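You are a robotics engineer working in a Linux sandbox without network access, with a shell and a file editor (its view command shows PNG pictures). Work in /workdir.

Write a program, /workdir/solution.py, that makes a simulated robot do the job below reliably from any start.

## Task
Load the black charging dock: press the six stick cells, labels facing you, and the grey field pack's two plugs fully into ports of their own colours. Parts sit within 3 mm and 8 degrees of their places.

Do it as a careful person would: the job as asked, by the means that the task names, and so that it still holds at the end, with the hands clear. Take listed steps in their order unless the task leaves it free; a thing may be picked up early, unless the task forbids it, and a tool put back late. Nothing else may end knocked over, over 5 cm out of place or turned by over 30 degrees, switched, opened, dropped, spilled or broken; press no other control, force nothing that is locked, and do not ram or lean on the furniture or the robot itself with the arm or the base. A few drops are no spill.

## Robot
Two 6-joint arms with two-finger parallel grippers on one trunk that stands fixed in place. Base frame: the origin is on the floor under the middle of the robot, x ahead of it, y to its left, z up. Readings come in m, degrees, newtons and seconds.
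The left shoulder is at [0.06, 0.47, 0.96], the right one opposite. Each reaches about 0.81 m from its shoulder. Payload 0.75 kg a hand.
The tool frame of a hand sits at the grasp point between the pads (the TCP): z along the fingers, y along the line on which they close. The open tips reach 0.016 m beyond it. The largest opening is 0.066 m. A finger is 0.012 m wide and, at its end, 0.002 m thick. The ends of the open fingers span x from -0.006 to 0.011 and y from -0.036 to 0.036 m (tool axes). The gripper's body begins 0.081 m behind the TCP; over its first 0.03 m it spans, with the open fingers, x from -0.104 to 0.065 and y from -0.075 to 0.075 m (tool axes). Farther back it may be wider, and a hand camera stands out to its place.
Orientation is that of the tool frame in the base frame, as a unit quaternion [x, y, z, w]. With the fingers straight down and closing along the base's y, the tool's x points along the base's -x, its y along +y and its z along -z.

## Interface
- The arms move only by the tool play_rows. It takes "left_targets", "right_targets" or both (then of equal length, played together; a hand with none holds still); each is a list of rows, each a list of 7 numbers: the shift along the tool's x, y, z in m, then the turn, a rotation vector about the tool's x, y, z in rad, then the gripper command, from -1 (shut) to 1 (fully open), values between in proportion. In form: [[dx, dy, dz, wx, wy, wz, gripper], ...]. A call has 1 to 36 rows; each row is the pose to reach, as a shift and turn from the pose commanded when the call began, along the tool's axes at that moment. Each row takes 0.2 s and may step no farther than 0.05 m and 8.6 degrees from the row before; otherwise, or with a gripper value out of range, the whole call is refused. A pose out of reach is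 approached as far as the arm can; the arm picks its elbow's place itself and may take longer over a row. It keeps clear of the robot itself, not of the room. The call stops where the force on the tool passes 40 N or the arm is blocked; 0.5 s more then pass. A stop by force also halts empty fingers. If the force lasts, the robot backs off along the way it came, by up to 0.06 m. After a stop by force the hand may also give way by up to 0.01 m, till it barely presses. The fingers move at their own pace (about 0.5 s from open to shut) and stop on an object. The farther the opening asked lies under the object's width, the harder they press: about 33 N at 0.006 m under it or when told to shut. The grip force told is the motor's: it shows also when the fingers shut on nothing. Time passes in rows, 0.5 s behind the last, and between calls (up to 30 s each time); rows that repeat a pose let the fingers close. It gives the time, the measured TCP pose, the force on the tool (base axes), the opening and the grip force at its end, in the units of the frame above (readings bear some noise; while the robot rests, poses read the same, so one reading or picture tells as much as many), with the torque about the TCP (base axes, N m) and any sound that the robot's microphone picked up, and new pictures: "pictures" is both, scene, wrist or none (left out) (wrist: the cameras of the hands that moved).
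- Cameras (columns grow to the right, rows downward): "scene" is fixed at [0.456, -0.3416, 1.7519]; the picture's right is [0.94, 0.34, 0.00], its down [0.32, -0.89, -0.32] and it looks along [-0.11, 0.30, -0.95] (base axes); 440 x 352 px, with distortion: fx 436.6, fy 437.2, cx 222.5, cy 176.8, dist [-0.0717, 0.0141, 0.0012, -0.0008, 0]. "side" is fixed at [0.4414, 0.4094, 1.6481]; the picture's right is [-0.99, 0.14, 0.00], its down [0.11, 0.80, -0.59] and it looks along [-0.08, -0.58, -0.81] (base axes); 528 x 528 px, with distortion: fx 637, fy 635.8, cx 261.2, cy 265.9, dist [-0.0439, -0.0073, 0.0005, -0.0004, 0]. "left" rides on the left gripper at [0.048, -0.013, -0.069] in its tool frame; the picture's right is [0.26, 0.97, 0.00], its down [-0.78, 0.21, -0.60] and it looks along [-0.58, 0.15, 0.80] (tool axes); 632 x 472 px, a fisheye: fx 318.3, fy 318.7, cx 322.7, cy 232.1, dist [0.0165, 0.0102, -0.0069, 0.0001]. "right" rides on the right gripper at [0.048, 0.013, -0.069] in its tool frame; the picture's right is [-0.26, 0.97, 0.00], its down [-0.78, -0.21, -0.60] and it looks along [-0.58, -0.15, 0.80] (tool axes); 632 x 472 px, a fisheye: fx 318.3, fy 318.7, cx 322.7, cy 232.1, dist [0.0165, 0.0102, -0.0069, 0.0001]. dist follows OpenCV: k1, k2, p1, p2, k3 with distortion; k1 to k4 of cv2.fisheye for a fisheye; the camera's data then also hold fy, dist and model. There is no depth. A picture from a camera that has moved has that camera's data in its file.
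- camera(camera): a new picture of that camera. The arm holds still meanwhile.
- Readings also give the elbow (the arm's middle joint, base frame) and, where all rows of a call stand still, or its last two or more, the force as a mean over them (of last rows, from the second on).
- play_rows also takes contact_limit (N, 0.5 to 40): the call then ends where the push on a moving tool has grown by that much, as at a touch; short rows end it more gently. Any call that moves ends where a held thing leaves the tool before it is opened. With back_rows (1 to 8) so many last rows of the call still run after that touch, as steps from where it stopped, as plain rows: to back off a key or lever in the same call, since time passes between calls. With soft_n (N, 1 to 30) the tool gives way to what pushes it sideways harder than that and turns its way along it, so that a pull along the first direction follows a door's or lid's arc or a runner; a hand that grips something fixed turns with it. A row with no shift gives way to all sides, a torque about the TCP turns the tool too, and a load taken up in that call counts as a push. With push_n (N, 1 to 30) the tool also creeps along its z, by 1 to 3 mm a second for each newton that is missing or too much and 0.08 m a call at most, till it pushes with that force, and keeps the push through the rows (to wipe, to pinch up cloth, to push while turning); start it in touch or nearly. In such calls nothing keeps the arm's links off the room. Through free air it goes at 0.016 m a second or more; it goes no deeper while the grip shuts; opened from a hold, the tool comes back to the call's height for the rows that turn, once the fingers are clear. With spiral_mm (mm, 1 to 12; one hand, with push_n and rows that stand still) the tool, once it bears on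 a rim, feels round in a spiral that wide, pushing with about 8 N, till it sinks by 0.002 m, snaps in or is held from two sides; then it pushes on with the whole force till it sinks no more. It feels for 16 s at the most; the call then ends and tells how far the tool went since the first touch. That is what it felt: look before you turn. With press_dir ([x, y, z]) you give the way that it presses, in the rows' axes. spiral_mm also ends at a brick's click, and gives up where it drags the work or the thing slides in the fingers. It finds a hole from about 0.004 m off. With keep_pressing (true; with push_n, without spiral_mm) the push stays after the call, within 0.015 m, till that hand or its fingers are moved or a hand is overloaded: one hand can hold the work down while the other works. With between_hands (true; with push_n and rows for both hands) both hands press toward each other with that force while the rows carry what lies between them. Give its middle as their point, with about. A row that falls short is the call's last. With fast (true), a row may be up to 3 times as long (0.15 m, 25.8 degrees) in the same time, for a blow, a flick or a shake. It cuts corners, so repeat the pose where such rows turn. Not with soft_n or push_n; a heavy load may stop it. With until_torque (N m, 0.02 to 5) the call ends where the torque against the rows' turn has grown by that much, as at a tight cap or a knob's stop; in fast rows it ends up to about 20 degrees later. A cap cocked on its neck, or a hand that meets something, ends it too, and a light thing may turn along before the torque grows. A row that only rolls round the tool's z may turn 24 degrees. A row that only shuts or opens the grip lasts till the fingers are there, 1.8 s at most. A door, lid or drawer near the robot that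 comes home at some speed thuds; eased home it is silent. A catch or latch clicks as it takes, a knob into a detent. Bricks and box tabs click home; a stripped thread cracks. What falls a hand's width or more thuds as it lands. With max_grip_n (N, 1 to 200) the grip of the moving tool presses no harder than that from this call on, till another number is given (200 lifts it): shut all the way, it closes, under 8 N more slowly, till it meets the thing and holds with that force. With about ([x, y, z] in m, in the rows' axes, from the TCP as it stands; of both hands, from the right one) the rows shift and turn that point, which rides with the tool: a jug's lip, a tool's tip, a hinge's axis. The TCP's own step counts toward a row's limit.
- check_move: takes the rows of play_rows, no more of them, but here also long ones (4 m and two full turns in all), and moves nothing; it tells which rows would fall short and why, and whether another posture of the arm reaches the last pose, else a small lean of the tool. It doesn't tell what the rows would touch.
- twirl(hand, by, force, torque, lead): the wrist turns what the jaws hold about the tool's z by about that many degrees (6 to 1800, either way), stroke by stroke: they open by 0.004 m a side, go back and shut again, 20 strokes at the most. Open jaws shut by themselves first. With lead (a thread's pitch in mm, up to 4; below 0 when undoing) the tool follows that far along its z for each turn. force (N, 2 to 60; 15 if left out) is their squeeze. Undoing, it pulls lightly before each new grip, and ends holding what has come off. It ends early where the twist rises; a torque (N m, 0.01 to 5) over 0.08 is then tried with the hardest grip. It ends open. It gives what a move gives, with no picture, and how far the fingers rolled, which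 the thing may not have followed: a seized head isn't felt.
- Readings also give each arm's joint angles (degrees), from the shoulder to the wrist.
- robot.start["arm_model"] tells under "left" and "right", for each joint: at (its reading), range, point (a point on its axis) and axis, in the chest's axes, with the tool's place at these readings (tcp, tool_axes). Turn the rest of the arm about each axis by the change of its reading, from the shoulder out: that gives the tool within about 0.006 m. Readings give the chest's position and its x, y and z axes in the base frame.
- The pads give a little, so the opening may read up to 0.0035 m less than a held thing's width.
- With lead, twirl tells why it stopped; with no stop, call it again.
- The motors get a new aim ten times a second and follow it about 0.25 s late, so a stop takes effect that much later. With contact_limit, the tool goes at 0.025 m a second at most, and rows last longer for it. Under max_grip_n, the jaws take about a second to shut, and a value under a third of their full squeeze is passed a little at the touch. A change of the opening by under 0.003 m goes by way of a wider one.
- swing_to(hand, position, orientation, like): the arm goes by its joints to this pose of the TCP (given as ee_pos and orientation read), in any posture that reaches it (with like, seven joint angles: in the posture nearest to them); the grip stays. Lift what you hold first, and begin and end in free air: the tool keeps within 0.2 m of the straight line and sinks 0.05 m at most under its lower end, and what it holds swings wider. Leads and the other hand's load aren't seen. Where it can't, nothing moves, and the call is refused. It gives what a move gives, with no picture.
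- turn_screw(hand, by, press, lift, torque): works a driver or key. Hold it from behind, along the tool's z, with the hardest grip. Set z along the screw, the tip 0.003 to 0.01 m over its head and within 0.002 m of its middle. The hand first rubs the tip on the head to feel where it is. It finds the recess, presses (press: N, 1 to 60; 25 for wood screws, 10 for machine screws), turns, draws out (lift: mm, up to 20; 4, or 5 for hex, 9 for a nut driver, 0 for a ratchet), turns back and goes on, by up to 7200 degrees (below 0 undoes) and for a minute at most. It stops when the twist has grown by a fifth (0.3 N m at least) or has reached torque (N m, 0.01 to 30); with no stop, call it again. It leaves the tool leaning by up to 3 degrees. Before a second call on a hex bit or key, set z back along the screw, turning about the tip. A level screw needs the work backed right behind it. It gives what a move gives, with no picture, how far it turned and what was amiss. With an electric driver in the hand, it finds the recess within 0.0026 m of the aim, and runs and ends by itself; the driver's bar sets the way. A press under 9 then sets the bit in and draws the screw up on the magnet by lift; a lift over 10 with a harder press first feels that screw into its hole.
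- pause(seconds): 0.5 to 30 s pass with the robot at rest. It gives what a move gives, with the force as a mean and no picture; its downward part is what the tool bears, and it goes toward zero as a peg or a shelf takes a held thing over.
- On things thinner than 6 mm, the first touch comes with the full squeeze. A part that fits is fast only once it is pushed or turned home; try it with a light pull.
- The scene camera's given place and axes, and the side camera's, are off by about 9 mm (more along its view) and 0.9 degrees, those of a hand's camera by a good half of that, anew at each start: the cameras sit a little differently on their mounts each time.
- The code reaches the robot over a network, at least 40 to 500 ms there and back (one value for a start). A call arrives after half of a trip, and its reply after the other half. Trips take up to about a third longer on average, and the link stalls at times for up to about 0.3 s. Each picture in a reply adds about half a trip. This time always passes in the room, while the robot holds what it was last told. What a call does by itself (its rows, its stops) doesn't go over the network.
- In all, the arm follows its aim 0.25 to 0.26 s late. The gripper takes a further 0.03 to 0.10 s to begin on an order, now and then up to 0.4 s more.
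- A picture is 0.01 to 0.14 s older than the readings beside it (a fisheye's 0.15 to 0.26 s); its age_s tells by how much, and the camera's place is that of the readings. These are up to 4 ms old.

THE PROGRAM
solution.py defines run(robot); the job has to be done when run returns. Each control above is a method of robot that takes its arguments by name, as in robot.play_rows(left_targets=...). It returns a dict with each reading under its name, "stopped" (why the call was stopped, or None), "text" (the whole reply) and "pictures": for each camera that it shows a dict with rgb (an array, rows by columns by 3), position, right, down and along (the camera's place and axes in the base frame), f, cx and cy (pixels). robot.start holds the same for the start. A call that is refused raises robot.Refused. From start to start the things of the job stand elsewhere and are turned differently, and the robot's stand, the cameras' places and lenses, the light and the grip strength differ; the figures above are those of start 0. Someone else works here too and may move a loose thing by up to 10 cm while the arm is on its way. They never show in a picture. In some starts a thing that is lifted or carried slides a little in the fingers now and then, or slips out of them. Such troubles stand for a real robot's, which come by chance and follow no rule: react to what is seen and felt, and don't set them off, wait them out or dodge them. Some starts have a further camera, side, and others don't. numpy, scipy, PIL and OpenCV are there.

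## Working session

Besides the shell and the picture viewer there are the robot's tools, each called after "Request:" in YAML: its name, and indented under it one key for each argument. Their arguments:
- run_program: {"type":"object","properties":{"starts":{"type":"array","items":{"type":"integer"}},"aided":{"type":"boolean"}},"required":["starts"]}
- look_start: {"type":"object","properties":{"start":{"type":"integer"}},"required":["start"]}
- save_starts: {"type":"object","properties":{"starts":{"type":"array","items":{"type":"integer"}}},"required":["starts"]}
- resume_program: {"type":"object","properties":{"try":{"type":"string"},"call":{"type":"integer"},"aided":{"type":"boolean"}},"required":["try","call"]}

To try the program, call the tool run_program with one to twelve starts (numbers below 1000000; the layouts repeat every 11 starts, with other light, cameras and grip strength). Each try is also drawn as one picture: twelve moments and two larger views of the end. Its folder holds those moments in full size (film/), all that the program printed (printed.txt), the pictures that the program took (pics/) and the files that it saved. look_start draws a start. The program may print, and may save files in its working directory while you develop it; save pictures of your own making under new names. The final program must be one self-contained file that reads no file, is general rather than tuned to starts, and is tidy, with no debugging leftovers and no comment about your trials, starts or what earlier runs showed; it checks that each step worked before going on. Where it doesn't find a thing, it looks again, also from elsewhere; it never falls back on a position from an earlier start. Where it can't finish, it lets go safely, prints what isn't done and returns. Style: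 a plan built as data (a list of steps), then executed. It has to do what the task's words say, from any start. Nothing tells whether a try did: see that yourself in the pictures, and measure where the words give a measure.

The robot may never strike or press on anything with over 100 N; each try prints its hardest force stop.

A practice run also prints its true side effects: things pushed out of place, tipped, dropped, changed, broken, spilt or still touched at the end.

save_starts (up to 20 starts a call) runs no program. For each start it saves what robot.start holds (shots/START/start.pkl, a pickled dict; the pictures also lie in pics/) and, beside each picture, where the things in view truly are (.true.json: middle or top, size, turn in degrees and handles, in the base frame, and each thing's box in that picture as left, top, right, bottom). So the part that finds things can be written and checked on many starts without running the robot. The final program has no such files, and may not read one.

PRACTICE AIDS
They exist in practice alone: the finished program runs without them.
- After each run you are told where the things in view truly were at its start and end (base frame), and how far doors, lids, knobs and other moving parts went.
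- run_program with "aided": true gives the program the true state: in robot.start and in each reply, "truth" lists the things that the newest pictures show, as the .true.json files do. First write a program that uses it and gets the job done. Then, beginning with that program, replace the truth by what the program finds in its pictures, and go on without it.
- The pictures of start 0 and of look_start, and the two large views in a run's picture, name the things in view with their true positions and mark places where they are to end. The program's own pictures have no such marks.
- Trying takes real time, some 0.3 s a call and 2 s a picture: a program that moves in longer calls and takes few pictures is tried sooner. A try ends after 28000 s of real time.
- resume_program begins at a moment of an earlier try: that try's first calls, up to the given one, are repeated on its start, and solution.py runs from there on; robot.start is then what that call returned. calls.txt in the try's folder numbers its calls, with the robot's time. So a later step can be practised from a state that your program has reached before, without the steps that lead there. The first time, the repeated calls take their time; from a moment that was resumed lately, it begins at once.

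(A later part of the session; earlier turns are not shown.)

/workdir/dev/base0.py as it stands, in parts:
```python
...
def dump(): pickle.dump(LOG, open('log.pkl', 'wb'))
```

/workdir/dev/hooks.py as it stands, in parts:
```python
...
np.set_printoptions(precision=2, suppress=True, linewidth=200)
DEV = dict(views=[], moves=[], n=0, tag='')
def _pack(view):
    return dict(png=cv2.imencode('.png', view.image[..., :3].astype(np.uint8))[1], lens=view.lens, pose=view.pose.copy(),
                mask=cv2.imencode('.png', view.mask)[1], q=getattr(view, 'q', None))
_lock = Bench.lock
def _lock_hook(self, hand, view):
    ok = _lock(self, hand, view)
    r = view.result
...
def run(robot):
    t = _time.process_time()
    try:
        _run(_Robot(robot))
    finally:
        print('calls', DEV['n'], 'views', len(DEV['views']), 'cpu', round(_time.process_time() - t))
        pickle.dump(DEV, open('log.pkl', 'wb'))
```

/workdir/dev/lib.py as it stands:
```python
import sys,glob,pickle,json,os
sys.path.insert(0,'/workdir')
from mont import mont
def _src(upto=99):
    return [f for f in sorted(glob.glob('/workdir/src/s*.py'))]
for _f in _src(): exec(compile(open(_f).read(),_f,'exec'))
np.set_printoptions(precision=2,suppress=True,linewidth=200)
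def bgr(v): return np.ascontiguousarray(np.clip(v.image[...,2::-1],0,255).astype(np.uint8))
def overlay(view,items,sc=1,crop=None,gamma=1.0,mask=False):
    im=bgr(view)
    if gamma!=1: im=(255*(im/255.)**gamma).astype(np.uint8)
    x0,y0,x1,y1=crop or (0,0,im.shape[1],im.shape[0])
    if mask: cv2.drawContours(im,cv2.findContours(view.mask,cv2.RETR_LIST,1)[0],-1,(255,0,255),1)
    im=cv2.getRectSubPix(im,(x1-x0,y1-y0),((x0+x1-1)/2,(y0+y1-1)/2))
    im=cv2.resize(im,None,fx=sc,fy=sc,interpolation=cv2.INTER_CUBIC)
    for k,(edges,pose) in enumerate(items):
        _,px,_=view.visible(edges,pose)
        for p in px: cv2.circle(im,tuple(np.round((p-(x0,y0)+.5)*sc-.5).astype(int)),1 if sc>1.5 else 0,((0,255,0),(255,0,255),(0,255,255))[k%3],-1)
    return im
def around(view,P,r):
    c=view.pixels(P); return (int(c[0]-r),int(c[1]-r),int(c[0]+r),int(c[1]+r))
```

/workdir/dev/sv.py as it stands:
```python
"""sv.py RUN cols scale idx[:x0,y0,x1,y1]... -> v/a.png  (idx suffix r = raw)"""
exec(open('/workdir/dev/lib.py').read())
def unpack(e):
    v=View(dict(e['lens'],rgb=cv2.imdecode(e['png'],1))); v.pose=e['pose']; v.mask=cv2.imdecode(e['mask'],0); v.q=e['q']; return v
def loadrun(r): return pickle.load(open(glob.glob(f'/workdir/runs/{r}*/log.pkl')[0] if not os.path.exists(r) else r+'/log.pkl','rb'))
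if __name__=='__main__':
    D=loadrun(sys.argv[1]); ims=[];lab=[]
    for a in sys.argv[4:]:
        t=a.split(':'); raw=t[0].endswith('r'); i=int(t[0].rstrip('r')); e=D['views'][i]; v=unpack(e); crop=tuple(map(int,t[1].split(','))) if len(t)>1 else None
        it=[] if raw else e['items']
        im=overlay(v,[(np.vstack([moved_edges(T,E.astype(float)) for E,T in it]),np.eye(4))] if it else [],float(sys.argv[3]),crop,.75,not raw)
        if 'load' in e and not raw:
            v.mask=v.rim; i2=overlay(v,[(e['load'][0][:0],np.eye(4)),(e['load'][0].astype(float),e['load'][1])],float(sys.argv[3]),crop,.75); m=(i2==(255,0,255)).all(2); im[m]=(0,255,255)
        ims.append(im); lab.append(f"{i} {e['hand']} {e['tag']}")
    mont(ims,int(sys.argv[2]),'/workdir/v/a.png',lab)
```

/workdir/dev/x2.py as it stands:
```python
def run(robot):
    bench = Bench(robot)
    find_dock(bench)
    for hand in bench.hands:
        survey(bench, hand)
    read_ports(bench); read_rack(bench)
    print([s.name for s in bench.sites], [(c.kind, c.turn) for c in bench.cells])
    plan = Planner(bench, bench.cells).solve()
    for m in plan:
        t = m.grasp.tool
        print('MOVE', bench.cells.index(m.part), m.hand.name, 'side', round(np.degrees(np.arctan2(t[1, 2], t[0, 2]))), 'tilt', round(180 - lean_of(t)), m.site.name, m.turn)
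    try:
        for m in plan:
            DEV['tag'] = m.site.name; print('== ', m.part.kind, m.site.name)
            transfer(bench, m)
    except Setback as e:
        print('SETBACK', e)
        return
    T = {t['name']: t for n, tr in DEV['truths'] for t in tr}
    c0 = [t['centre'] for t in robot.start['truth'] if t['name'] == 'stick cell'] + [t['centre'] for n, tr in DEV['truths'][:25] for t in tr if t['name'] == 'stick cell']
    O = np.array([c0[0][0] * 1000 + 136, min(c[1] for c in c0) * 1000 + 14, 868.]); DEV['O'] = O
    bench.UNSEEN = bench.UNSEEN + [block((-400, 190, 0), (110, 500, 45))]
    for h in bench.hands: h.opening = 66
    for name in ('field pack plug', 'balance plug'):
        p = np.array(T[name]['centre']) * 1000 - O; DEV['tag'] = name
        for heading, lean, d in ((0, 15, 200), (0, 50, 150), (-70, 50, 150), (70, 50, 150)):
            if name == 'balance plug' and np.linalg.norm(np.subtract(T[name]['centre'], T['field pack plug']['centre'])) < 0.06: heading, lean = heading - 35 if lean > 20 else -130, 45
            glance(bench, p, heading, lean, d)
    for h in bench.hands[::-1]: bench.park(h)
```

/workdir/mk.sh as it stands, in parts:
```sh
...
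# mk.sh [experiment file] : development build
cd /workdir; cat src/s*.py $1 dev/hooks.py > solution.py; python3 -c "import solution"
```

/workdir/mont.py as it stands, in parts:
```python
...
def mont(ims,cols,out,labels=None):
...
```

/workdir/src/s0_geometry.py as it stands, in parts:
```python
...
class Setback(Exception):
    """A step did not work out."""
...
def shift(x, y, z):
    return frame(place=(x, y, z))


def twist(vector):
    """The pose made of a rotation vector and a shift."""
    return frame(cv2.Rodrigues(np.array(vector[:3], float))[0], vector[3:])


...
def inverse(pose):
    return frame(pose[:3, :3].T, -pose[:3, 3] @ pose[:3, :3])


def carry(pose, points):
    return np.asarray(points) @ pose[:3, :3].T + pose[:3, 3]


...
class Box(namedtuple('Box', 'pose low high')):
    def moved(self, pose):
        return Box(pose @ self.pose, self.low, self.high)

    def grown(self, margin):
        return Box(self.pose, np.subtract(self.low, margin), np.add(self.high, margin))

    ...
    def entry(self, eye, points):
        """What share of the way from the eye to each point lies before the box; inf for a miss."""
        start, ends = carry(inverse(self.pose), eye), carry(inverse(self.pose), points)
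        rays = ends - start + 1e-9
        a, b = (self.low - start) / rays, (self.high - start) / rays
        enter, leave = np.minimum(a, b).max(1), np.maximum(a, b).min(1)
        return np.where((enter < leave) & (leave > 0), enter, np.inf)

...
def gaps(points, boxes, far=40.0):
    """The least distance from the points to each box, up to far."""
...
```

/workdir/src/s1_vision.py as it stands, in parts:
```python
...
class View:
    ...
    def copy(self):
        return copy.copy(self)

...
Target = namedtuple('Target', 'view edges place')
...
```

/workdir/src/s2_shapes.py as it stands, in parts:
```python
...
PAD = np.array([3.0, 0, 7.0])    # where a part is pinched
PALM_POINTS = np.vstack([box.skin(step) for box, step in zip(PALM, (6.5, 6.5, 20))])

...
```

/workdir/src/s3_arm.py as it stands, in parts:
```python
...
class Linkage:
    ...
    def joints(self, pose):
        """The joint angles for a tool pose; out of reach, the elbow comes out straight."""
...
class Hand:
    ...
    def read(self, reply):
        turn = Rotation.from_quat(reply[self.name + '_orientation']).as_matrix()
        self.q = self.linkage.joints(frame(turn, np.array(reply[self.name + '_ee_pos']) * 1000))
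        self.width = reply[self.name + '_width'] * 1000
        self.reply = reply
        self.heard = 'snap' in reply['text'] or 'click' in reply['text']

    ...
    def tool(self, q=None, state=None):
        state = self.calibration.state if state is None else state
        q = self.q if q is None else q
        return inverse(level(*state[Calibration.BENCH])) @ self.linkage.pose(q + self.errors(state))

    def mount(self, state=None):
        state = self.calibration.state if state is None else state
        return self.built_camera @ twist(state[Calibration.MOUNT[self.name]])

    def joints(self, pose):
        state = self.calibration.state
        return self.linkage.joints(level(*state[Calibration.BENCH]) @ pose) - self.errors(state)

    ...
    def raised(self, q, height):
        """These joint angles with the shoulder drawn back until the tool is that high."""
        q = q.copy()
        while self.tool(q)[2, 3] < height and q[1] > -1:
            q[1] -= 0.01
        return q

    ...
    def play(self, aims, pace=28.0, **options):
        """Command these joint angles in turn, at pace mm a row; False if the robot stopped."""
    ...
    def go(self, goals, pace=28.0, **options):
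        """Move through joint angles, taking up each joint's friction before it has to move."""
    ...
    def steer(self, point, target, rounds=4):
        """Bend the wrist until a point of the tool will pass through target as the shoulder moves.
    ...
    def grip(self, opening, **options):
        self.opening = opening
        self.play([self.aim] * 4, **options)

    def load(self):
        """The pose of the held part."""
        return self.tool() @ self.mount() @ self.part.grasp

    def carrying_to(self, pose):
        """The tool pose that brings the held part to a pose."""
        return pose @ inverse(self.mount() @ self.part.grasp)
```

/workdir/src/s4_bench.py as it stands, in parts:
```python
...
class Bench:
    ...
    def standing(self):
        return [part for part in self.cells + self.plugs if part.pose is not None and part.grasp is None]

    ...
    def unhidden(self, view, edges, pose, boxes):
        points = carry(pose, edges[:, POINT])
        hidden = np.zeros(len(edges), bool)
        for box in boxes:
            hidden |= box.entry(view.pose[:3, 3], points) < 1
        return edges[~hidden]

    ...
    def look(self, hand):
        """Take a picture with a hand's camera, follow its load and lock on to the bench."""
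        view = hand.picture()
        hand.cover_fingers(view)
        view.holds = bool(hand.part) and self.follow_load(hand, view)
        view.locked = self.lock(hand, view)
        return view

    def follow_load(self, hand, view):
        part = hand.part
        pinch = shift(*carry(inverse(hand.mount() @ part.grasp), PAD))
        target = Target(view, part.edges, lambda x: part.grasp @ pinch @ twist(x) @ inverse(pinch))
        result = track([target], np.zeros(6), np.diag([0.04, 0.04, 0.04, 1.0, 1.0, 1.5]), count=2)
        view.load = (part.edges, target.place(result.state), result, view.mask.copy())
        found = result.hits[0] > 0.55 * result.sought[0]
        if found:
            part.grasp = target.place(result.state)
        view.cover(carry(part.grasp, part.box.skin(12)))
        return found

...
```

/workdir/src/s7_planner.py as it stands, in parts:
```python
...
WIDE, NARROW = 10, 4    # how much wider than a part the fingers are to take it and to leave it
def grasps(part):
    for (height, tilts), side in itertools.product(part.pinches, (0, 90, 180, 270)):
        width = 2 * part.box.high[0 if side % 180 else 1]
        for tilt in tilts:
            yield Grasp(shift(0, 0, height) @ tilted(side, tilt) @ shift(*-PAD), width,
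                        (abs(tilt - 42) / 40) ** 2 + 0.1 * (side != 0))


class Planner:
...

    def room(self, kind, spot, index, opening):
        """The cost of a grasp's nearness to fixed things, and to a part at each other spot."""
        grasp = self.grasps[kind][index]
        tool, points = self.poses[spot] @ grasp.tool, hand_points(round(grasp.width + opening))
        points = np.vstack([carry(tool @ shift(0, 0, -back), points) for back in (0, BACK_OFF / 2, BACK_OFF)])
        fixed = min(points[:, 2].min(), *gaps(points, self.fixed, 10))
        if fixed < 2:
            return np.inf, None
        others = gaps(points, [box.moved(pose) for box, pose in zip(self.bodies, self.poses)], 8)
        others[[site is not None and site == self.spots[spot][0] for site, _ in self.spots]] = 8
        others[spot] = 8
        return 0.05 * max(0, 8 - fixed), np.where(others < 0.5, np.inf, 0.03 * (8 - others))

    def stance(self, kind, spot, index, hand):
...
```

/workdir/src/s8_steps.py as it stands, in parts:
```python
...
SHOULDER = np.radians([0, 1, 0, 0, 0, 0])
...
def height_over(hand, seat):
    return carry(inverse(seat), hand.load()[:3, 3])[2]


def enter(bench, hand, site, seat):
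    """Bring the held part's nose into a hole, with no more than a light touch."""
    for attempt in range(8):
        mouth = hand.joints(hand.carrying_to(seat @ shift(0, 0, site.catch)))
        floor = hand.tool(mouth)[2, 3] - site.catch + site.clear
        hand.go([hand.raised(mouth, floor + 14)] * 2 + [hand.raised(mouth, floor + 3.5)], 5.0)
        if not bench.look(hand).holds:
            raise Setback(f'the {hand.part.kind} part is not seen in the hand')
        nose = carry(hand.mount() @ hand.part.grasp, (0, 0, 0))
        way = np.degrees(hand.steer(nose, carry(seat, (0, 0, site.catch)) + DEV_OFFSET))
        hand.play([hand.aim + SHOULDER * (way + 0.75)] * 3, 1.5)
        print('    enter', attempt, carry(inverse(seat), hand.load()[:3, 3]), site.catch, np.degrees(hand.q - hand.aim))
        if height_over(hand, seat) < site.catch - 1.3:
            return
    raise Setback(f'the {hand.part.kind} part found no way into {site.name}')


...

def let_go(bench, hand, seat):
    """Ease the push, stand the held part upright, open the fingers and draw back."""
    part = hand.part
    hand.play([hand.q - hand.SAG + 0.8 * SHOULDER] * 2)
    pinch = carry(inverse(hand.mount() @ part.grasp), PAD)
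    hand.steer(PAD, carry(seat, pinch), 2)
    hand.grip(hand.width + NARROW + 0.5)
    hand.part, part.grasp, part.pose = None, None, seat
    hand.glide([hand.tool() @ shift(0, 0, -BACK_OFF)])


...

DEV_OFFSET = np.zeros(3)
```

View /workdir/v/a.png

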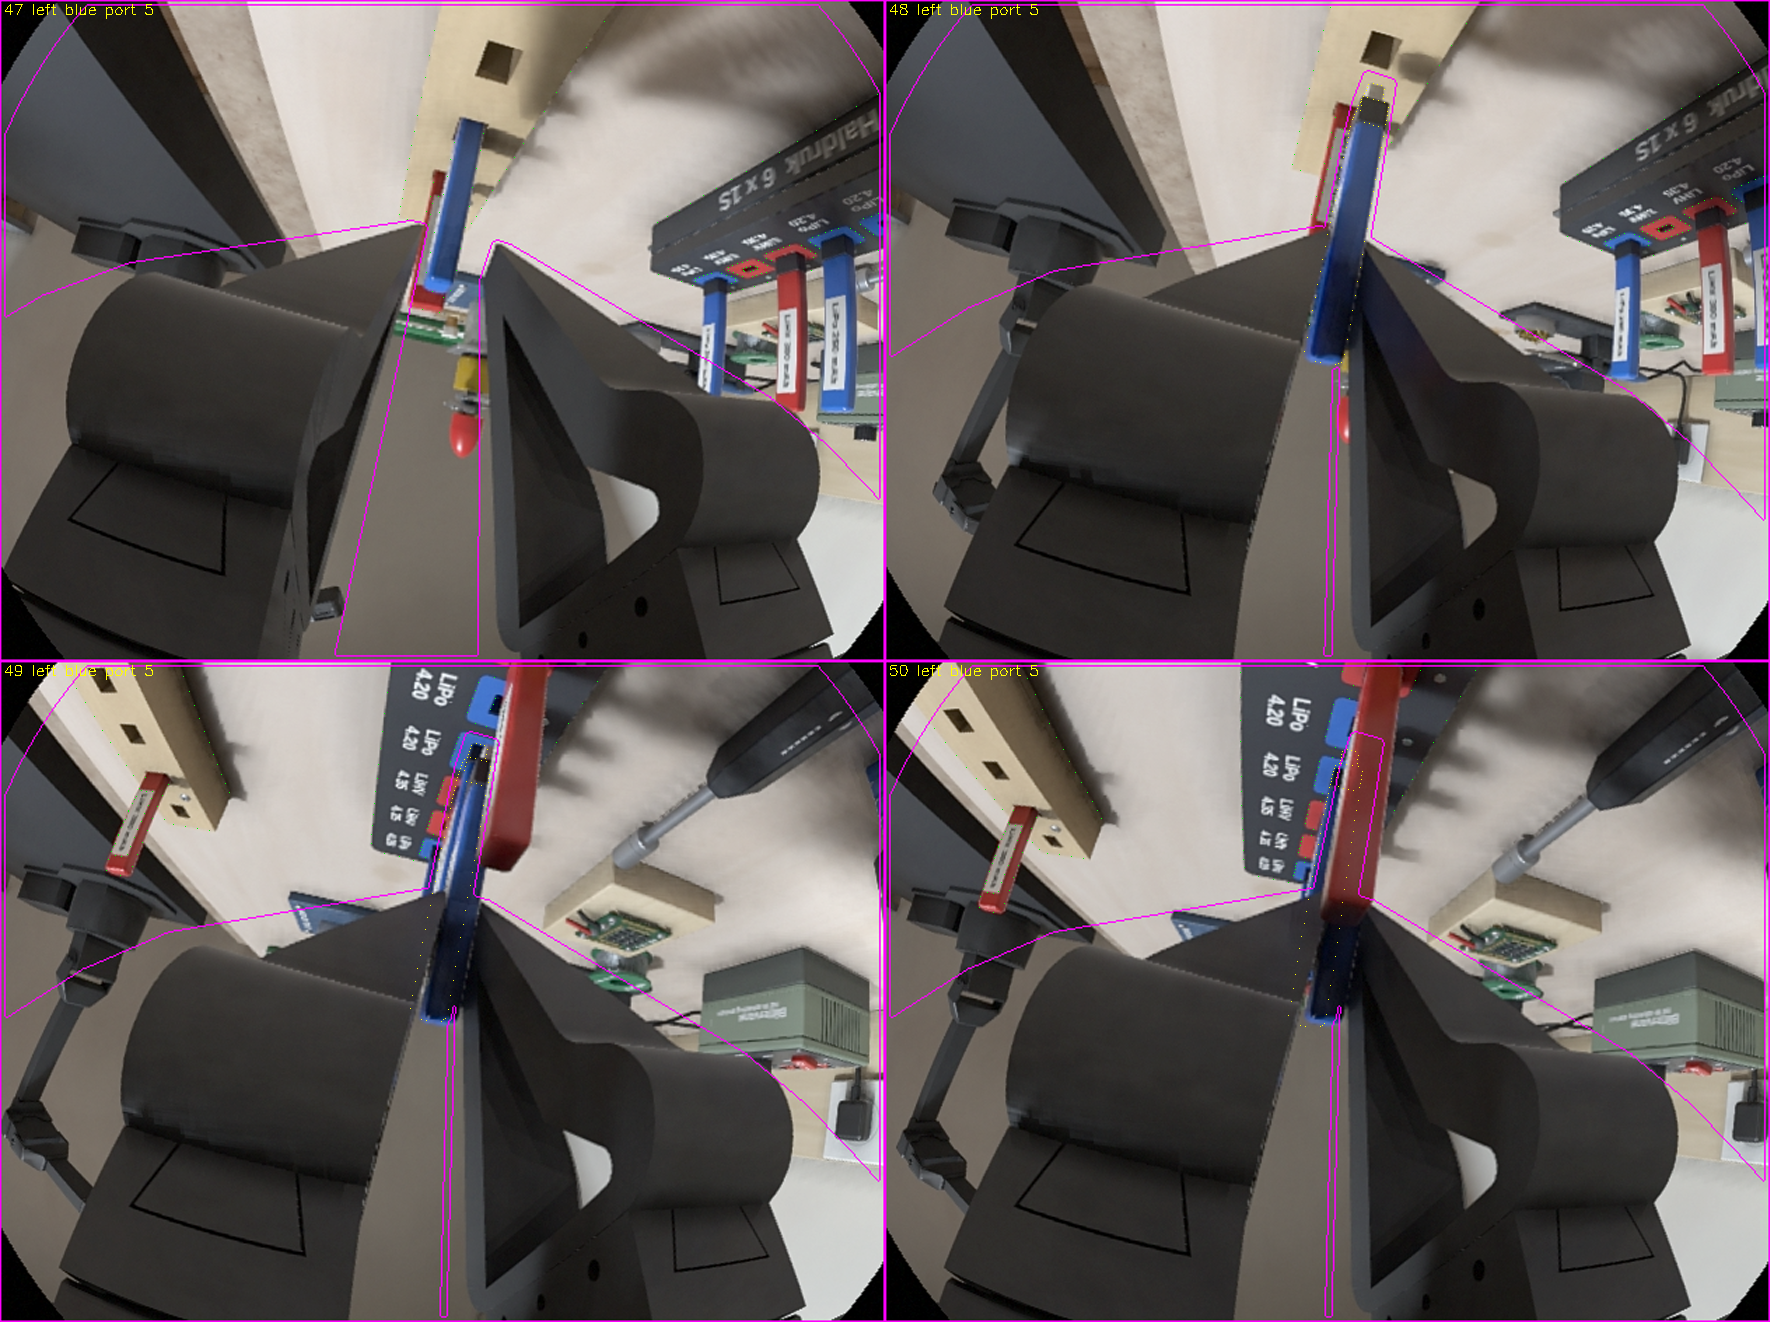

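```bash
cd /workdir
python3 - <<'EOF'
import re
def sub(f,a,b):
    s=open(f).read(); assert s.count(a)==1,(f,a,s.count(a)); open(f,'w').write(s.replace(a,b))
sub('src/s4_bench.py',"""        target = Target(view, part.edges, lambda x: part.grasp @ pinch @ twist(x) @ inverse(pinch))
""","""        edges = self.unhidden(view, part.edges, hand.load(), [other.box.grown(1.5).moved(other.pose) for other in self.standing()])
        target = Target(view, edges, lambda x: part.grasp @ pinch @ twist(x) @ inverse(pinch))
""")
sub('src/s7_planner.py',"""    def room(self, kind, spot, index, opening):
        \"\"\"The cost of a grasp's nearness to fixed things, and to a part at each other spot.\"\"\"
        grasp = self.grasps[kind][index]
""","""    def room(self, kind, spot, index, opening):
        \"\"\"The cost of a grasp's nearness to fixed things, and of a part at each other spot.\"\"\"
        grasp = self.grasps[kind][index]
""")
sub('src/s7_planner.py',"""        others = gaps(points, [box.moved(pose) for box, pose in zip(self.bodies, self.poses)], 8)
        others[[site is not None and site == self.spots[spot][0] for site, _ in self.spots]] = 8
        others[spot] = 8
        return 0.05 * max(0, 8 - fixed), np.where(others < 0.5, np.inf, 0.03 * (8 - others))
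""","""        boxes = [box.moved(pose) for box, pose in zip(self.bodies, self.poses)]
        eye, axis = carry(tool, EYE), carry(self.poses[spot], np.outer((8, 20, 32), Z))
        hiding = np.array([np.mean(box.grown(3).entry(eye, axis) < 1) for box in boxes])
        others = gaps(points, boxes, 8)
        costs = np.where(others < 0.5, np.inf, 0.03 * (8 - others) + hiding * (0.6 if opening == WIDE else 2.5))
        costs[[site is not None and site == self.spots[spot][0] for site, _ in self.spots]] = 0
        costs[spot] = 0
        return 0.05 * max(0, 8 - fixed), costs
""")
sub('src/s2_shapes.py',"""PALM_POINTS =""","""EYE = np.array([47.65, 0, -69.5])  # about where the camera is
PALM_POINTS =""")
s=open('src/s8_steps.py').read()
a=s.index('def enter('); b=s.index('def let_go(')
s=s[:a]+'''def aim_nose(bench, hand, site, seat):
    """Set the held part's nose on the mouth of a hole, with no more than a light touch."""
    mouth = hand.joints(hand.carrying_to(seat @ shift(0, 0, site.catch)))
    floor = hand.tool(mouth)[2, 3] - site.catch + site.clear
    hand.go([hand.raised(mouth, floor + 14)] * 2 + [hand.raised(mouth, floor + 3.5)], 5.0)
    if not bench.look(hand).holds:
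        raise Setback(f'the {hand.part.kind} part is not seen in the hand')
    nose = carry(hand.mount() @ hand.part.grasp, (0, 0, 0))
    way = np.degrees(hand.steer(nose, carry(seat, (0, 0, site.catch))))
    hand.play([hand.aim + SHOULDER * (way + 0.75)] * 3, 1.5)
    print('    enter', carry(inverse(seat), hand.load()[:3, 3]), site.catch, np.degrees(hand.q - hand.aim))


def press(hand, site, seat):
    """Push the held part down to its seat, keeping the hand over the hole; False if it bears on the rim."""
    for _ in range(30):
        height, push = height_over(hand, seat), np.degrees(hand.aim - hand.q)[1]
        if hand.heard or height < 1.0 or push > 6:
            break
        if height > site.catch - 1.5 and push > 0.8:
            return False
        upright = hand.joints(hand.carrying_to(seat @ shift(0, 0, height)))
        hand.play([hand.aim + 0.3 * SHOULDER + 0.4 * (upright - hand.q) * (SHOULDER == 0)])
        print('    press', carry(inverse(seat), hand.load()[:3, 3]), np.degrees(hand.q - hand.aim))
    return True


'''+s[b:]
s=s.replace("""    enter(bench, hand, site, seat)
    press(bench, hand, site, seat)
""","""    for _ in range(8):
        aim_nose(bench, hand, site, seat)
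        if press(hand, site, seat):
            break
    else:
        raise Setback(f'the {part.kind} part found no way into {site.name}')
""")
open('src/s8_steps.py','w').write(s)
sub('dev/hooks.py',"DEV = dict(views=[], moves=[], n=0, tag='')\n","""DEV = dict(views=[], moves=[], n=0, tag='')
import builtins as _b
_LOG = []
def print(*a, **k):
    line = ' '.join(str(x) for x in a); _LOG.append(line)
    if line[:1] not in ' =' and not line.startswith(('MOVE', 'plan', 'fingers', '[')): _b.print(line)
""")
sub('dev/hooks.py',"        pickle.dump(DEV, open('log.pkl', 'wb'))","        pickle.dump(DEV, open('log.pkl', 'wb')); open('dev.txt', 'w').write('\\n'.join(_LOG) + '\\n')")
sub('dev/x2.py',"""        print('SETBACK', e)
        return
""","""        print('SETBACK', e)
        for h in bench.hands:
            if h.part: h.grip(20); h.part = None; h.go([h.raised(h.q, 200)])
""")
sub('dev/x2.py',"DEV_OFFSET = np.zeros(3)\n","")
EOF
./mk.sh dev/x2.py
```

```text
Traceback (most recent call last):
  File "<stdin>", line 84, in <module>
  File "<stdin>", line 3, in sub
AssertionError: ('dev/x2.py', 'DEV_OFFSET = np.zeros(3)\n', 0)
```

Request:
run_program:
  starts: [0,1,2,5]
  aided: true

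```text
start 0: the program ran to its end; ended at 511 s after 207 calls; force stops 0; side effects: none; picture: runs/008_start0/film.png
truly, at the start (base frame, m): stick cell middle [0.435, -0.094, 0.906], turned 90.0 degrees; stick cell middle [0.435, -0.03, 0.906], turned -90.0 degrees; stick cell middle [0.435, -0.126, 0.906], turned -90.0 degrees; stick cell middle [0.435, -0.19, 0.906], turned -90.0 degrees; stick cell middle [0.435, -0.062, 0.906], turned 0.0 degrees; stick cell middle [0.435, -0.158, 0.906], turned 0.0 degrees; field pack plug middle [0.474, 0.064, 0.882], turned -28.0 degrees; balance plug middle [0.473, 0.097, 0.879], turned -31.0 degrees; balance lead middle [0.447, 0.116, 0.888]; field pack lead middle [0.487, 0.078, 0.897]; spinner middle [0.51, -0.395, 0.998], turned -90.0 degrees; cracked airscrew middle [0.51, -0.395, 0.971], turned -65.0 degrees; field pack middle [0.564, 0.13, 0.882], turned -170.0 degrees; nut driver middle [0.655, -0.08, 0.877], turned 180.0 degrees
truly, at the end (base frame, m): stick cell middle [0.435, -0.094, 0.906], turned 90.0 degrees; stick cell middle [0.571, -0.176, 0.92], turned -94.0 degrees; stick cell middle [0.571, -0.08, 0.92], turned -91.0 degrees; stick cell middle [0.572, -0.056, 0.92], turned -87.0 degrees; stick cell middle [0.572, -0.152, 0.92], turned -89.0 degrees; stick cell middle [0.572, -0.104, 0.92], turned -89.0 degrees; field pack plug middle [0.474, 0.064, 0.882], turned -28.0 degrees; balance plug middle [0.473, 0.097, 0.879], turned -31.0 degrees; spinner middle [0.51, -0.395, 0.998], turned -90.0 degrees; cracked airscrew middle [0.51, -0.395, 0.971], turned -65.0 degrees; new airscrew middle [0.5, -0.53, 0.89], turned 0.0 degrees; scrap tray middle [0.505, -0.627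, 0.88], turned -90.0 degrees; balance lead middle [0.447, 0.116, 0.888]; plywood strip middle [0.552, 0.617, 0.877], turned -117.0 degrees; tape measure middle [0.604, 0.554, 0.881], turned -114.0 degrees
truly, parts that move: rear left motor turns from 0 (shut) to 360 (open) degrees: -0 at the start, -0 to -0 on the way, -0 at the end; pitch stick turns from 0 (shut) to 27 (open) degrees: -0 at the start, -0 to -0 on the way, -0 at the end; tape measure hook slides from 0 (shut) to 50 (open) mm: -0 at the start, -0 to -0 on the way, -0 at the end
calls 207 views 45 cpu 53

start 1: the program ran to its end; ended at 227 s after 61 calls; force stops 0; side effects: none; picture: runs/008_start1/film.png
truly, at the start (base frame, m): stick cell middle [0.385, 0.056, 0.906], turned 90.0 degrees; stick cell middle [0.385, 0.12, 0.906], turned -90.0 degrees; stick cell middle [0.385, 0.024, 0.906], turned -90.0 degrees; stick cell middle [0.385, -0.04, 0.906], turned -90.0 degrees; stick cell middle [0.385, 0.088, 0.906], turned 0.0 degrees; stick cell middle [0.385, -0.008, 0.906], turned 0.0 degrees; field pack plug middle [0.423, 0.214, 0.882], turned 56.0 degrees; balance plug middle [0.453, 0.204, 0.879], turned -34.0 degrees; balance lead middle [0.411, 0.226, 0.907]; field pack lead middle [0.411, 0.203, 0.897]; spinner middle [0.46, -0.245, 0.998], turned -90.0 degrees; cracked airscrew middle [0.46, -0.245, 0.971], turned -65.0 degrees; field pack middle [0.504, 0.227, 0.882], turned 167.0 degrees; nut driver middle [0.605, 0.07, 0.877], turned 180.0 degrees; new airscrew middle [0.45, -0.38, 0.89], turned 0.0 degrees; flight battery middle [0.665, 0.141, 0.883], turned 91.0 degrees
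truly, at the end (base frame, m): stick cell middle [0.385, 0.056, 0.906], turned 90.0 degrees; stick cell middle [0.385, 0.12, 0.906], turned -90.0 degrees; stick cell middle [0.385, 0.024, 0.906], turned -90.0 degrees; stick cell middle [0.385, -0.04, 0.906], turned -90.0 degrees; stick cell middle [0.385, 0.088, 0.906], turned 0.0 degrees; stick cell middle [0.385, -0.008, 0.906], turned 0.0 degrees; field pack plug middle [0.423, 0.214, 0.882], turned 56.0 degrees; balance plug middle [0.453, 0.204, 0.879], turned -34.0 degrees; spinner middle [0.46, -0.245, 0.998], turned -90.0 degrees; cracked airscrew middle [0.46, -0.245, 0.971], turned -65.0 degrees; new airscrew middle [0.45, -0.38, 0.89], turned 0.0 degrees; scrap tray middle [0.455, -0.477, 0.88], turned -90.0 degrees; balance lead middle [0.411, 0.226, 0.907]; field pack lead middle [0.411, 0.203, 0.897]; field pack middle [0.504, 0.227, 0.882], turned 167.0 degrees
calls 61 views 22 cpu 11

start 2: the program ran to its end; ended at 261 s after 72 calls; force stops 0; side effects: none; picture: runs/008_start2/film.png
truly, at the start (base frame, m): stick cell middle [0.335, 0.006, 0.906], turned 90.0 degrees; stick cell middle [0.335, 0.07, 0.906], turned -90.0 degrees; stick cell middle [0.335, -0.026, 0.906], turned -90.0 degrees; stick cell middle [0.335, -0.09, 0.906], turned -90.0 degrees; stick cell middle [0.335, 0.038, 0.906], turned 0.0 degrees; stick cell middle [0.335, -0.058, 0.906], turned 0.0 degrees; field pack plug middle [0.216, 0.1, 0.862], turned 79.0 degrees; balance plug middle [0.377, 0.163, 0.879], turned -135.0 degrees; field pack lead middle [0.32, 0.135, 0.889]; balance lead middle [0.36, 0.172, 0.889]; spinner middle [0.41, -0.295, 0.998], turned -90.0 degrees; cracked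 airscrew middle [0.41, -0.295, 0.971], turned -65.0 degrees; field pack middle [0.466, 0.217, 0.882], turned -150.0 degrees; nut driver middle [0.555, 0.02, 0.877], turned 180.0 degrees; speed controller board middle [0.59, -0.11, 0.882], turned -90.0 degrees; flight battery middle [0.615, 0.091, 0.883], turned 91.0 degrees
truly, at the end (base frame, m): stick cell middle [0.335, 0.006, 0.906], turned 90.0 degrees; stick cell middle [0.335, 0.07, 0.906], turned -90.0 degrees; stick cell middle [0.335, -0.026, 0.906], turned -90.0 degrees; stick cell middle [0.335, -0.09, 0.906], turned -90.0 degrees; stick cell middle [0.335, 0.038, 0.906], turned 0.0 degrees; stick cell middle [0.335, -0.058, 0.906], turned 0.0 degrees; field pack plug middle [0.216, 0.1, 0.862], turned 79.0 degrees; balance plug middle [0.377, 0.163, 0.879], turned -135.0 degrees; spinner middle [0.41, -0.295, 0.998], turned -90.0 degrees; cracked airscrew middle [0.41, -0.295, 0.971], turned -65.0 degrees; new airscrew middle [0.4, -0.43, 0.89], turned 0.0 degrees; scrap tray middle [0.405, -0.527, 0.88], turned -90.0 degrees; balance lead middle [0.36, 0.172, 0.889]; field pack middle [0.466, 0.217, 0.882], turned -150.0 degrees; field pack lead middle [0.32, 0.135, 0.889]; flight battery middle [0.558, 0.479, 0.883], turned -91.0 degrees
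calls 72 views 28 cpu 13

start 5: the program ran to its end; ended at 477 s after 210 calls; force stops 0; side effects: none; picture: runs/008_start5/film.png
truly, at the start (base frame, m): stick cell middle [0.335, -0.144, 0.906], turned 90.0 degrees; stick cell middle [0.335, -0.08, 0.906], turned -90.0 degrees; stick cell middle [0.335, -0.176, 0.906], turned -90.0 degrees; stick cell middle [0.335, -0.24, 0.906], turned -90.0 degrees; stick cell middle [0.335, -0.112, 0.906], turned 0.0 degrees; stick cell middle [0.335, -0.208, 0.906], turned 0.0 degrees; field pack plug middle [0.241, -0.051, 0.865], turned 141.0 degrees; balance plug middle [0.364, 0.06, 0.879], turned 96.0 degrees; spinner middle [0.41, -0.445, 0.998], turned -90.0 degrees; cracked airscrew middle [0.41, -0.445, 0.971], turned -65.0 degrees; rear left propeller nut middle [0.299, 0.67, 0.908], turned -90.0 degrees; rear left propeller middle [0.31, 0.675, 0.901], turned -90.0 degrees; plywood strip middle [0.453, 0.566, 0.877], turned -117.0 degrees; rear left motor middle [0.299, 0.67, 0.889], turned to -0.0 degrees (shut 0.0, open 360.0); tape measure middle [0.505, 0.504, 0.881], turned -114.0 degrees; drone antenna middle [0.404, 0.74, 0.94], turned -135.0 degrees
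truly, at the end (base frame, m): stick cell middle [0.471, -0.202, 0.92], turned -89.0 degrees; stick cell middle [0.335, -0.08, 0.906], turned -90.0 degrees; stick cell middle [0.471, -0.226, 0.92], turned -93.0 degrees; stick cell middle [0.472, -0.106, 0.92], turned -89.0 degrees; stick cell middle [0.471, -0.178, 0.92], turned -88.0 degrees; stick cell middle [0.472, -0.154, 0.92], turned -90.0 degrees; field pack plug middle [0.241, -0.051, 0.865], turned 141.0 degrees; balance plug middle [0.364, 0.06, 0.879], turned 96.0 degrees; spinner middle [0.41, -0.445, 0.998], turned -90.0 degrees; cracked airscrew middle [0.41, -0.445, 0.971], turned -65.0 degrees; new airscrew middle [0.4, -0.58, 0.89], turned 0.0 degrees; plywood strip middle [0.453, 0.566, 0.877], turned -117.0 degrees; rear left propeller middle [0.31, 0.675, 0.901], turned -90.0 degrees; tape measure middle [0.505, 0.504, 0.881], turned -114.0 degrees; tape measure hook middle [0.517, 0.484, 0.881], slid to -0.0 (shut 0.0, open 0.05); rear left motor middle [0.299, 0.67, 0.889], turned to -0.0 degrees (shut 0.0, open 360.0)
truly, parts that move: rear left motor turns from 0 (shut) to 360 (open) degrees: -0 at the start, -0 to -0 on the way, -0 at the end; tape measure hook slides from 0 (shut) to 50 (open) mm: -0 at the start, -0 to -0 on the way, -0 at the end; pitch stick turns from 0 (shut) to 27 (open) degrees: -0 at the start, -0 to -0 on the way, -0 at the end; roll gimbal turns from 0 (shut) to 25 (open) degrees: 0 at the start, 0 to 0 on the way, 0 at the end
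calls 210 views 48 cpu 39
```

```bash
cd /workdir && grep -n DEV_OFFSET src/* dev/x2.py; for s in 0 1 2 5; do echo "--- $s"; grep -E "^(MOVE|plan|\[|SETBACK|fingers)|    cell|seated" runs/008_start$s/dev.txt | cut -c1-200; done
```

```text
src/s8_steps.py:96:DEV_OFFSET = np.zeros(3)
--- 0
fingers True [ 0.   -0.    0.   -4.31 -2.84 -5.63]
fingers True [ 0.   -0.   -0.   -0.98  0.73 -5.06]
    cell red 0 0.176 ('red', 180) -0.09 658
    cell blue 90 0.35 ('blue', 180) 0.293 774
    cell blue 0 0.2 ('blue', 180) -0.05 977
    cell red 180 0.622 ('red', 90) 0.476 1055
    cell red 90 0.506 ('red', 180) 0.335 1159
    cell blue 0 0.057 ('blue', 90) -0.178 1185
['blue port 1', 'red port 2', 'red port 3', 'blue port 4', 'blue port 5', 'red port 6', 'slot 1', 'slot 2', 'slot 3', 'slot 4', 'slot 5', 'slot 6'] [('red', 0), ('blue', 90), ('blue', 0), ('red', 180)
plan 4000 7.37
MOVE 0 right side 0 tilt 50 red port 6 0
MOVE 1 right side 0 tilt 40 blue port 4 0
MOVE 2 right side 90 tilt 45 blue port 5 0
MOVE 4 right side 0 tilt 40 red port 2 0
MOVE 5 right side 90 tilt 30 blue port 1 0
    seated red red port 6 0.95 [-0.29 -0.05  0.05] 1.2
    seated blue blue port 4 0.9 [-0.57  0.19  0.26] 0.8
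    seated blue blue port 5 0.83 [ 2.77 -0.64  0.1 ] 1.4
    seated red red port 2 0.88 [-0.53 -0.35  0.12] 0.9
    seated blue blue port 1 0.78 [-0.15  0.13 -0.18] 0.1
--- 1
fingers True [ 0.    0.    0.01 -0.41  0.62 -4.58]
fingers True [ 0.   -0.   -0.    0.73  2.07 -4.12]
    cell red 0 -0.093 ('red', 270) -0.298 957
    cell blue 270 -0.078 ('blue', 90) -0.118 1042
    cell blue 0 -0.218 ('red', 0) -0.236 1113
    cell red 0 -0.24 ('blue', 0) -0.271 1340
    cell red 0 -0.179 ('red', 90) -0.272 1585
    cell red 0 -0.008 ('red', 180) -0.067 1458
    cell red 90 -0.198 ('red', 270) -0.244 1330
    cell blue 0 -0.253 ('red', 0) -0.393 1232
['blue port 1', 'blue port 2', 'red port 3', 'blue port 4', 'blue port 5', 'red port 6', 'slot 1', 'slot 2', 'slot 3', 'slot 4', 'slot 5', 'slot 6'] []
plan 1 0
--- 2
fingers True [-0.01  0.01  0.    2.8  -2.22  1.07]
fingers True [ 0.01 -0.    0.01  3.88 -2.77  4.46]
    cell red 0 -0.152 ('blue', 0) -0.26 861
    cell blue 270 -0.07 ('blue', 90) -0.11 1000
    cell red 0 -0.215 ('blue', 0) -0.286 1126
    cell red 180 0.079 ('red', 0) 0.056 1112
    cell red 90 -0.001 ('red', 0) -0.015 1344
    cell red 0 0.009 ('red', 90) -0.012 1583
    cell red 0 -0.014 ('red', 90) -0.065 1816
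    cell blue 0 -0.325 ('red', 0) -0.347 1686
    cell blue 0 -0.331 ('blue', 90) -0.345 1918
    cell blue 0 -0.33 ('blue', 90) -0.367 2152
    cell blue 0 -0.366 ('red', 0) -0.397 2040
    cell blue 0 -0.383 ('red', 0) -0.409 2271
    cell blue 0 -0.397 ('red', 0) -0.421 2505
    cell blue 0 -0.39 ('red', 0) -0.41 2740
['red port 1', 'red port 2', 'red port 3', 'blue port 4', 'blue port 5', 'red port 6', 'slot 1', 'slot 2', 'slot 3', 'slot 4', 'slot 5', 'slot 6'] []
plan 1 0
--- 5
fingers True [ 0.01  0.01  0.01 -7.03  2.47  3.29]
fingers True [-0.    0.01  0.01  2.28 -2.98 -0.38]
    cell red 0 0.072 ('red', 180) -0.141 449
    cell blue 90 -0.009 ('blue', 270) -0.01 501
    cell blue 90 0.076 ('blue', 270) 0.022 727
    cell blue 0 0.077 ('blue', 180) -0.03 928
    cell red 180 0.142 ('red', 0) 0.097 953
    cell red 90 0.229 ('red', 270) 0.205 968
    cell red 90 0.246 ('red', 270) 0.211 1206
    cell blue 0 -0.192 ('blue', 270) -0.301 1230
['blue port 1', 'red port 2', 'red port 3', 'blue port 4', 'blue port 5', 'red port 6', 'slot 1', 'slot 2', 'slot 3', 'slot 4', 'slot 5', 'slot 6'] [('red', 0), ('blue', 90), ('blue', 0), ('red', 180)
plan 90 6.8
MOVE 0 right side 0 tilt 45 red port 6 0
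MOVE 1 right side 0 tilt 40 blue port 4 0
MOVE 4 right side 90 tilt 30 red port 3 0
MOVE 3 right side 90 tilt 30 red port 2 0
MOVE 2 right side 90 tilt 30 blue port 1 0
    seated red red port 6 0.91 [-0.46  0.01  0.37] 0.9
    seated blue blue port 4 0.93 [-0.63 -0.19  0.48] 0.5
    seated red red port 3 0.78 [ 0.25 -0.2   0.35] 0.8
    seated red red port 2 0.84 [ 0.25 -0.18  0.5 ] 0.2
    seated blue blue port 1 0.79 [-0.25  0.05  0.28] 0.3
```

```bash
cd /workdir && for s in 1 2 5; do echo "--- $s"; grep -E "^  \[v" runs/008_start$s/dev.txt | head -13| cut -c1-120; done; python3 dev/sv.py 008_start1 4 0.7 0 1 2 3 4 5 6 7
```

```text
--- 1
  [v0 c13] right lock True 182/243 [-0.9   2.94 -2.37][ 0.28 -6.26 -9.48]
  [v1 c15] right lock True 154/241 [-0.21 -0.72 -0.25][ 3.53 -0.15  1.68]
  [v2 c17] right lock True 188/251 [-0.19 -0.2   0.15][ 1.39  0.02 -0.64]
  [v3 c19] right lock True 170/251 [ 0.03 -0.08 -0.19][-0.48 -0.35  0.96]
  [v4 c13] right lock True 257/332 [ 0.08  0.08 -0.02][ 0.29  0.47 -0.53]
  [v5 c15] right lock True 231/331 [ 0.04 -0.16  0.01][0.55 0.27 0.09]
  [v6 c17] right lock True 231/300 [ 0.   -0.06  0.11][ 0.57  0.71 -0.02]
  [v7 c19] right lock True 249/341 [-0.04 -0.07 -0.15][-0.03 -0.35  0.84]
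  [v8 c24] left lock True 286/341 [-4.46 -0.18 -2.96][-32.1  -12.51  -3.58]
  [v9 c27] left lock True 239/287 [-0.36 -0.    0.28][-0.75 -4.86 -3.99]
  [v10 c29] left lock True 296/319 [0.03 0.23 0.29][-4.18  2.52  2.9 ]
  [v11 c32] left lock True 294/345 [-0.11  0.36  0.11][-2.73 -1.47  1.69]
  [v12 c35] left lock True 193/228 [-0.02  0.13 -0.25][-1.82  1.49 -0.91]
--- 2
  [v0 c14] right lock True 177/238 [3.01 0.42 0.93][  9.43  -9.39 -14.13]
  [v1 c16] right lock True 97/156 [-0.14 -0.04  0.08][ 0.03 -0.29 -0.87]
  [v2 c18] right lock True 188/249 [ 0.12 -0.42  0.23][ 0.54 -0.12  0.33]
  [v3 c20] right lock True 181/238 [-0.03 -0.08 -0.29][-0.23 -0.35  0.32]
  [v4 c14] right lock True 250/328 [0.32 0.11 0.02][ 0.59  1.39 -0.8 ]
  [v5 c16] right lock True 167/246 [ 0.04 -0.    0.12][-0.08  0.79 -0.31]
  [v6 c18] right lock True 236/306 [ 0.07 -0.32  0.08][1.04 0.27 0.32]
  [v7 c20] right lock True 252/326 [-0.01 -0.02 -0.25][-0.    0.03  0.47]
  [v8 c25] left lock True 301/348 [-1.17  2.52 -2.82][-13.21 -12.02  -7.33]
  [v9 c28] left lock True 189/240 [0.6  1.12 0.04][-1.35 -0.39  1.51]
  [v10 c30] left lock True 284/347 [0.13 0.1  0.61][-2.79  3.65  5.12]
  [v11 c32] left lock True 290/334 [ 0.29  0.39 -0.12][-0.63 -1.44  0.58]
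  [v12 c34] left lock True 229/269 [ 0.03 -0.17  0.1 ][-1.8   1.92 -0.35]
--- 5
  [v0 c12] right lock True 247/248 [2.4  3.05 0.08][ 2.81  6.95 -2.76]
  [v1 c14] right lock True 223/228 [-0.39  0.54  0.04][ 0.42  0.27 -1.  ]
  [v2 c17] right lock True 244/249 [-0.03  0.1  -0.12][ 1.41 -1.84 -0.06]
  [v3 c20] right lock True 212/213 [-0.01  0.08 -0.04][-0.1   0.74 -0.3 ]
  [v4 c12] right lock True 303/336 [ 0.31 -0.2   0.05][0.25 0.97 0.5 ]
  [v5 c14] right lock True 297/318 [0.09 0.06 0.14][ 0.75  1.85 -0.18]
  [v6 c17] right lock True 310/330 [0.08 0.15 0.01][ 0.4  -0.65  0.21]
  [v7 c20] right lock True 274/289 [ 0.04  0.05 -0.01][ 0.14  0.94 -0.36]
  [v8 c25] left lock True 216/319 [-1.22  1.73  1.78][ 23.75   2.06 -10.48]
  [v9 c27] left lock False 87/210 [-0.04 -2.76 -0.54][-4.63  1.35 -1.57]
  [v10 c29] left lock True 221/348 [ 0.29  0.07 -0.19][-0.9  -3.67 -2.5 ]
  [v11 c31] left lock True 228/357 [-0.38 -0.36  0.24][0.66 0.5  1.86]
  [v12 c35] right lock True 357/383 [0.02 0.17 0.04][ 0.42  1.34 -0.21]
```

View /workdir/v/a.png

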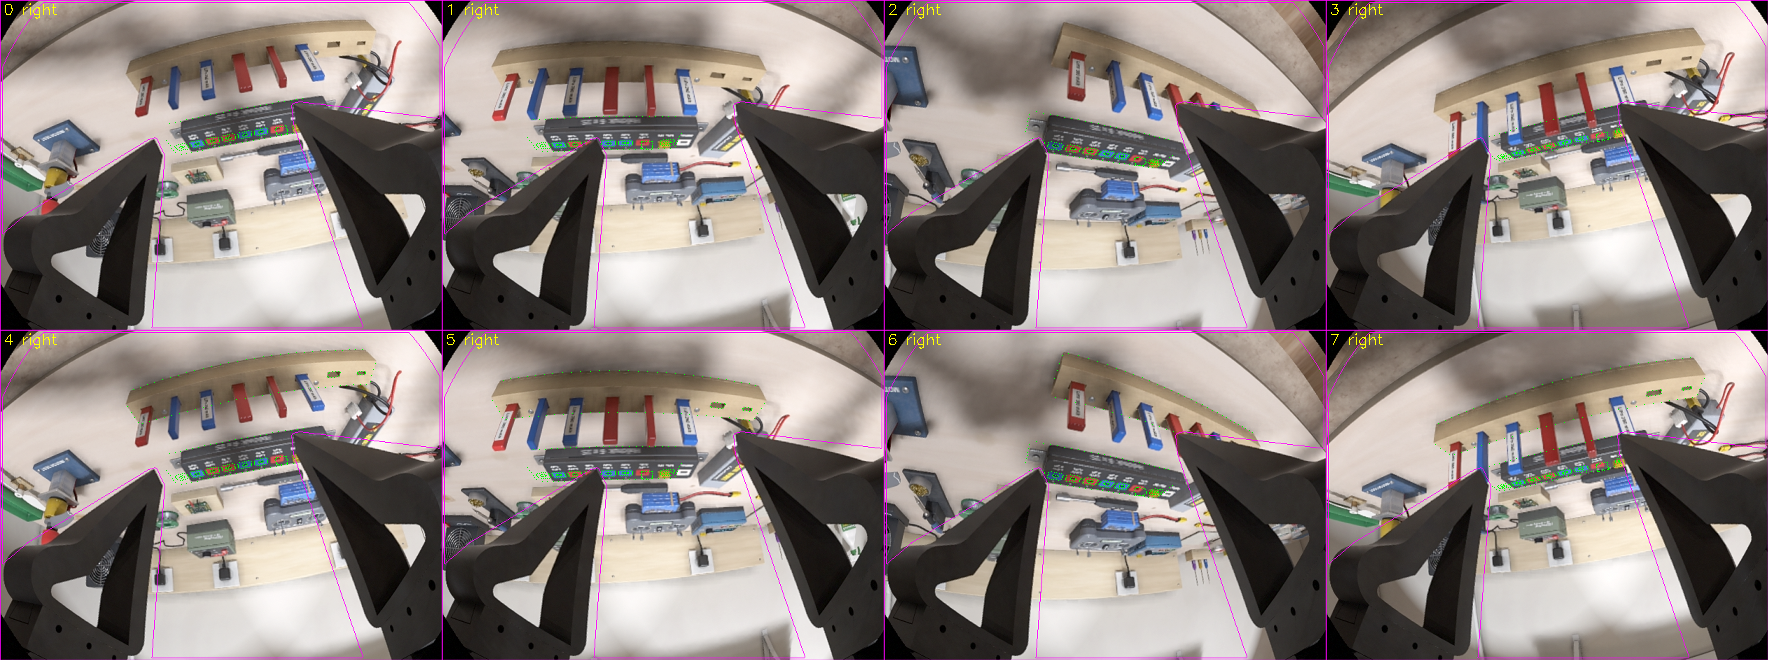

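```bash
cd /workdir && cat > dev/pv.py <<'EOF'
"""pv.py RUN cols scale radius : crops around the plugs in the plug views"""
exec(open('/workdir/dev/sv.py').read().split("if __name__")[0])
ims=[];lab=[]
for r in sys.argv[4:]:
  r,*which=r.split(':')
  D=loadrun(r); T={t['name']:t for n,tr in D['truths'] for t in tr}
  for i,e in enumerate(D['views']):
    if e['tag'] in('field pack plug','balance plug') and (not which or e['tag'][0] in which):
        v=unpack(e); p=np.array(T[e['tag']]['centre'])*1000-D['O']; P=carry(inverse(v.pose),p)
        ims.append(overlay(v,[],float(sys.argv[2]),around(v,P,int(sys.argv[3])),.8)[::-1,::-1].copy()); lab.append(f"{r[-2:]} {i} {e['hand'][0]} {e['ok']} d{np.linalg.norm(P):.0f}")
mont(ims,int(sys.argv[1]),'/workdir/v/a.png',lab)
EOF
python3 dev/pv.py 4 3.5 60 008_start0 008_start5
```

```text
(no output)
```

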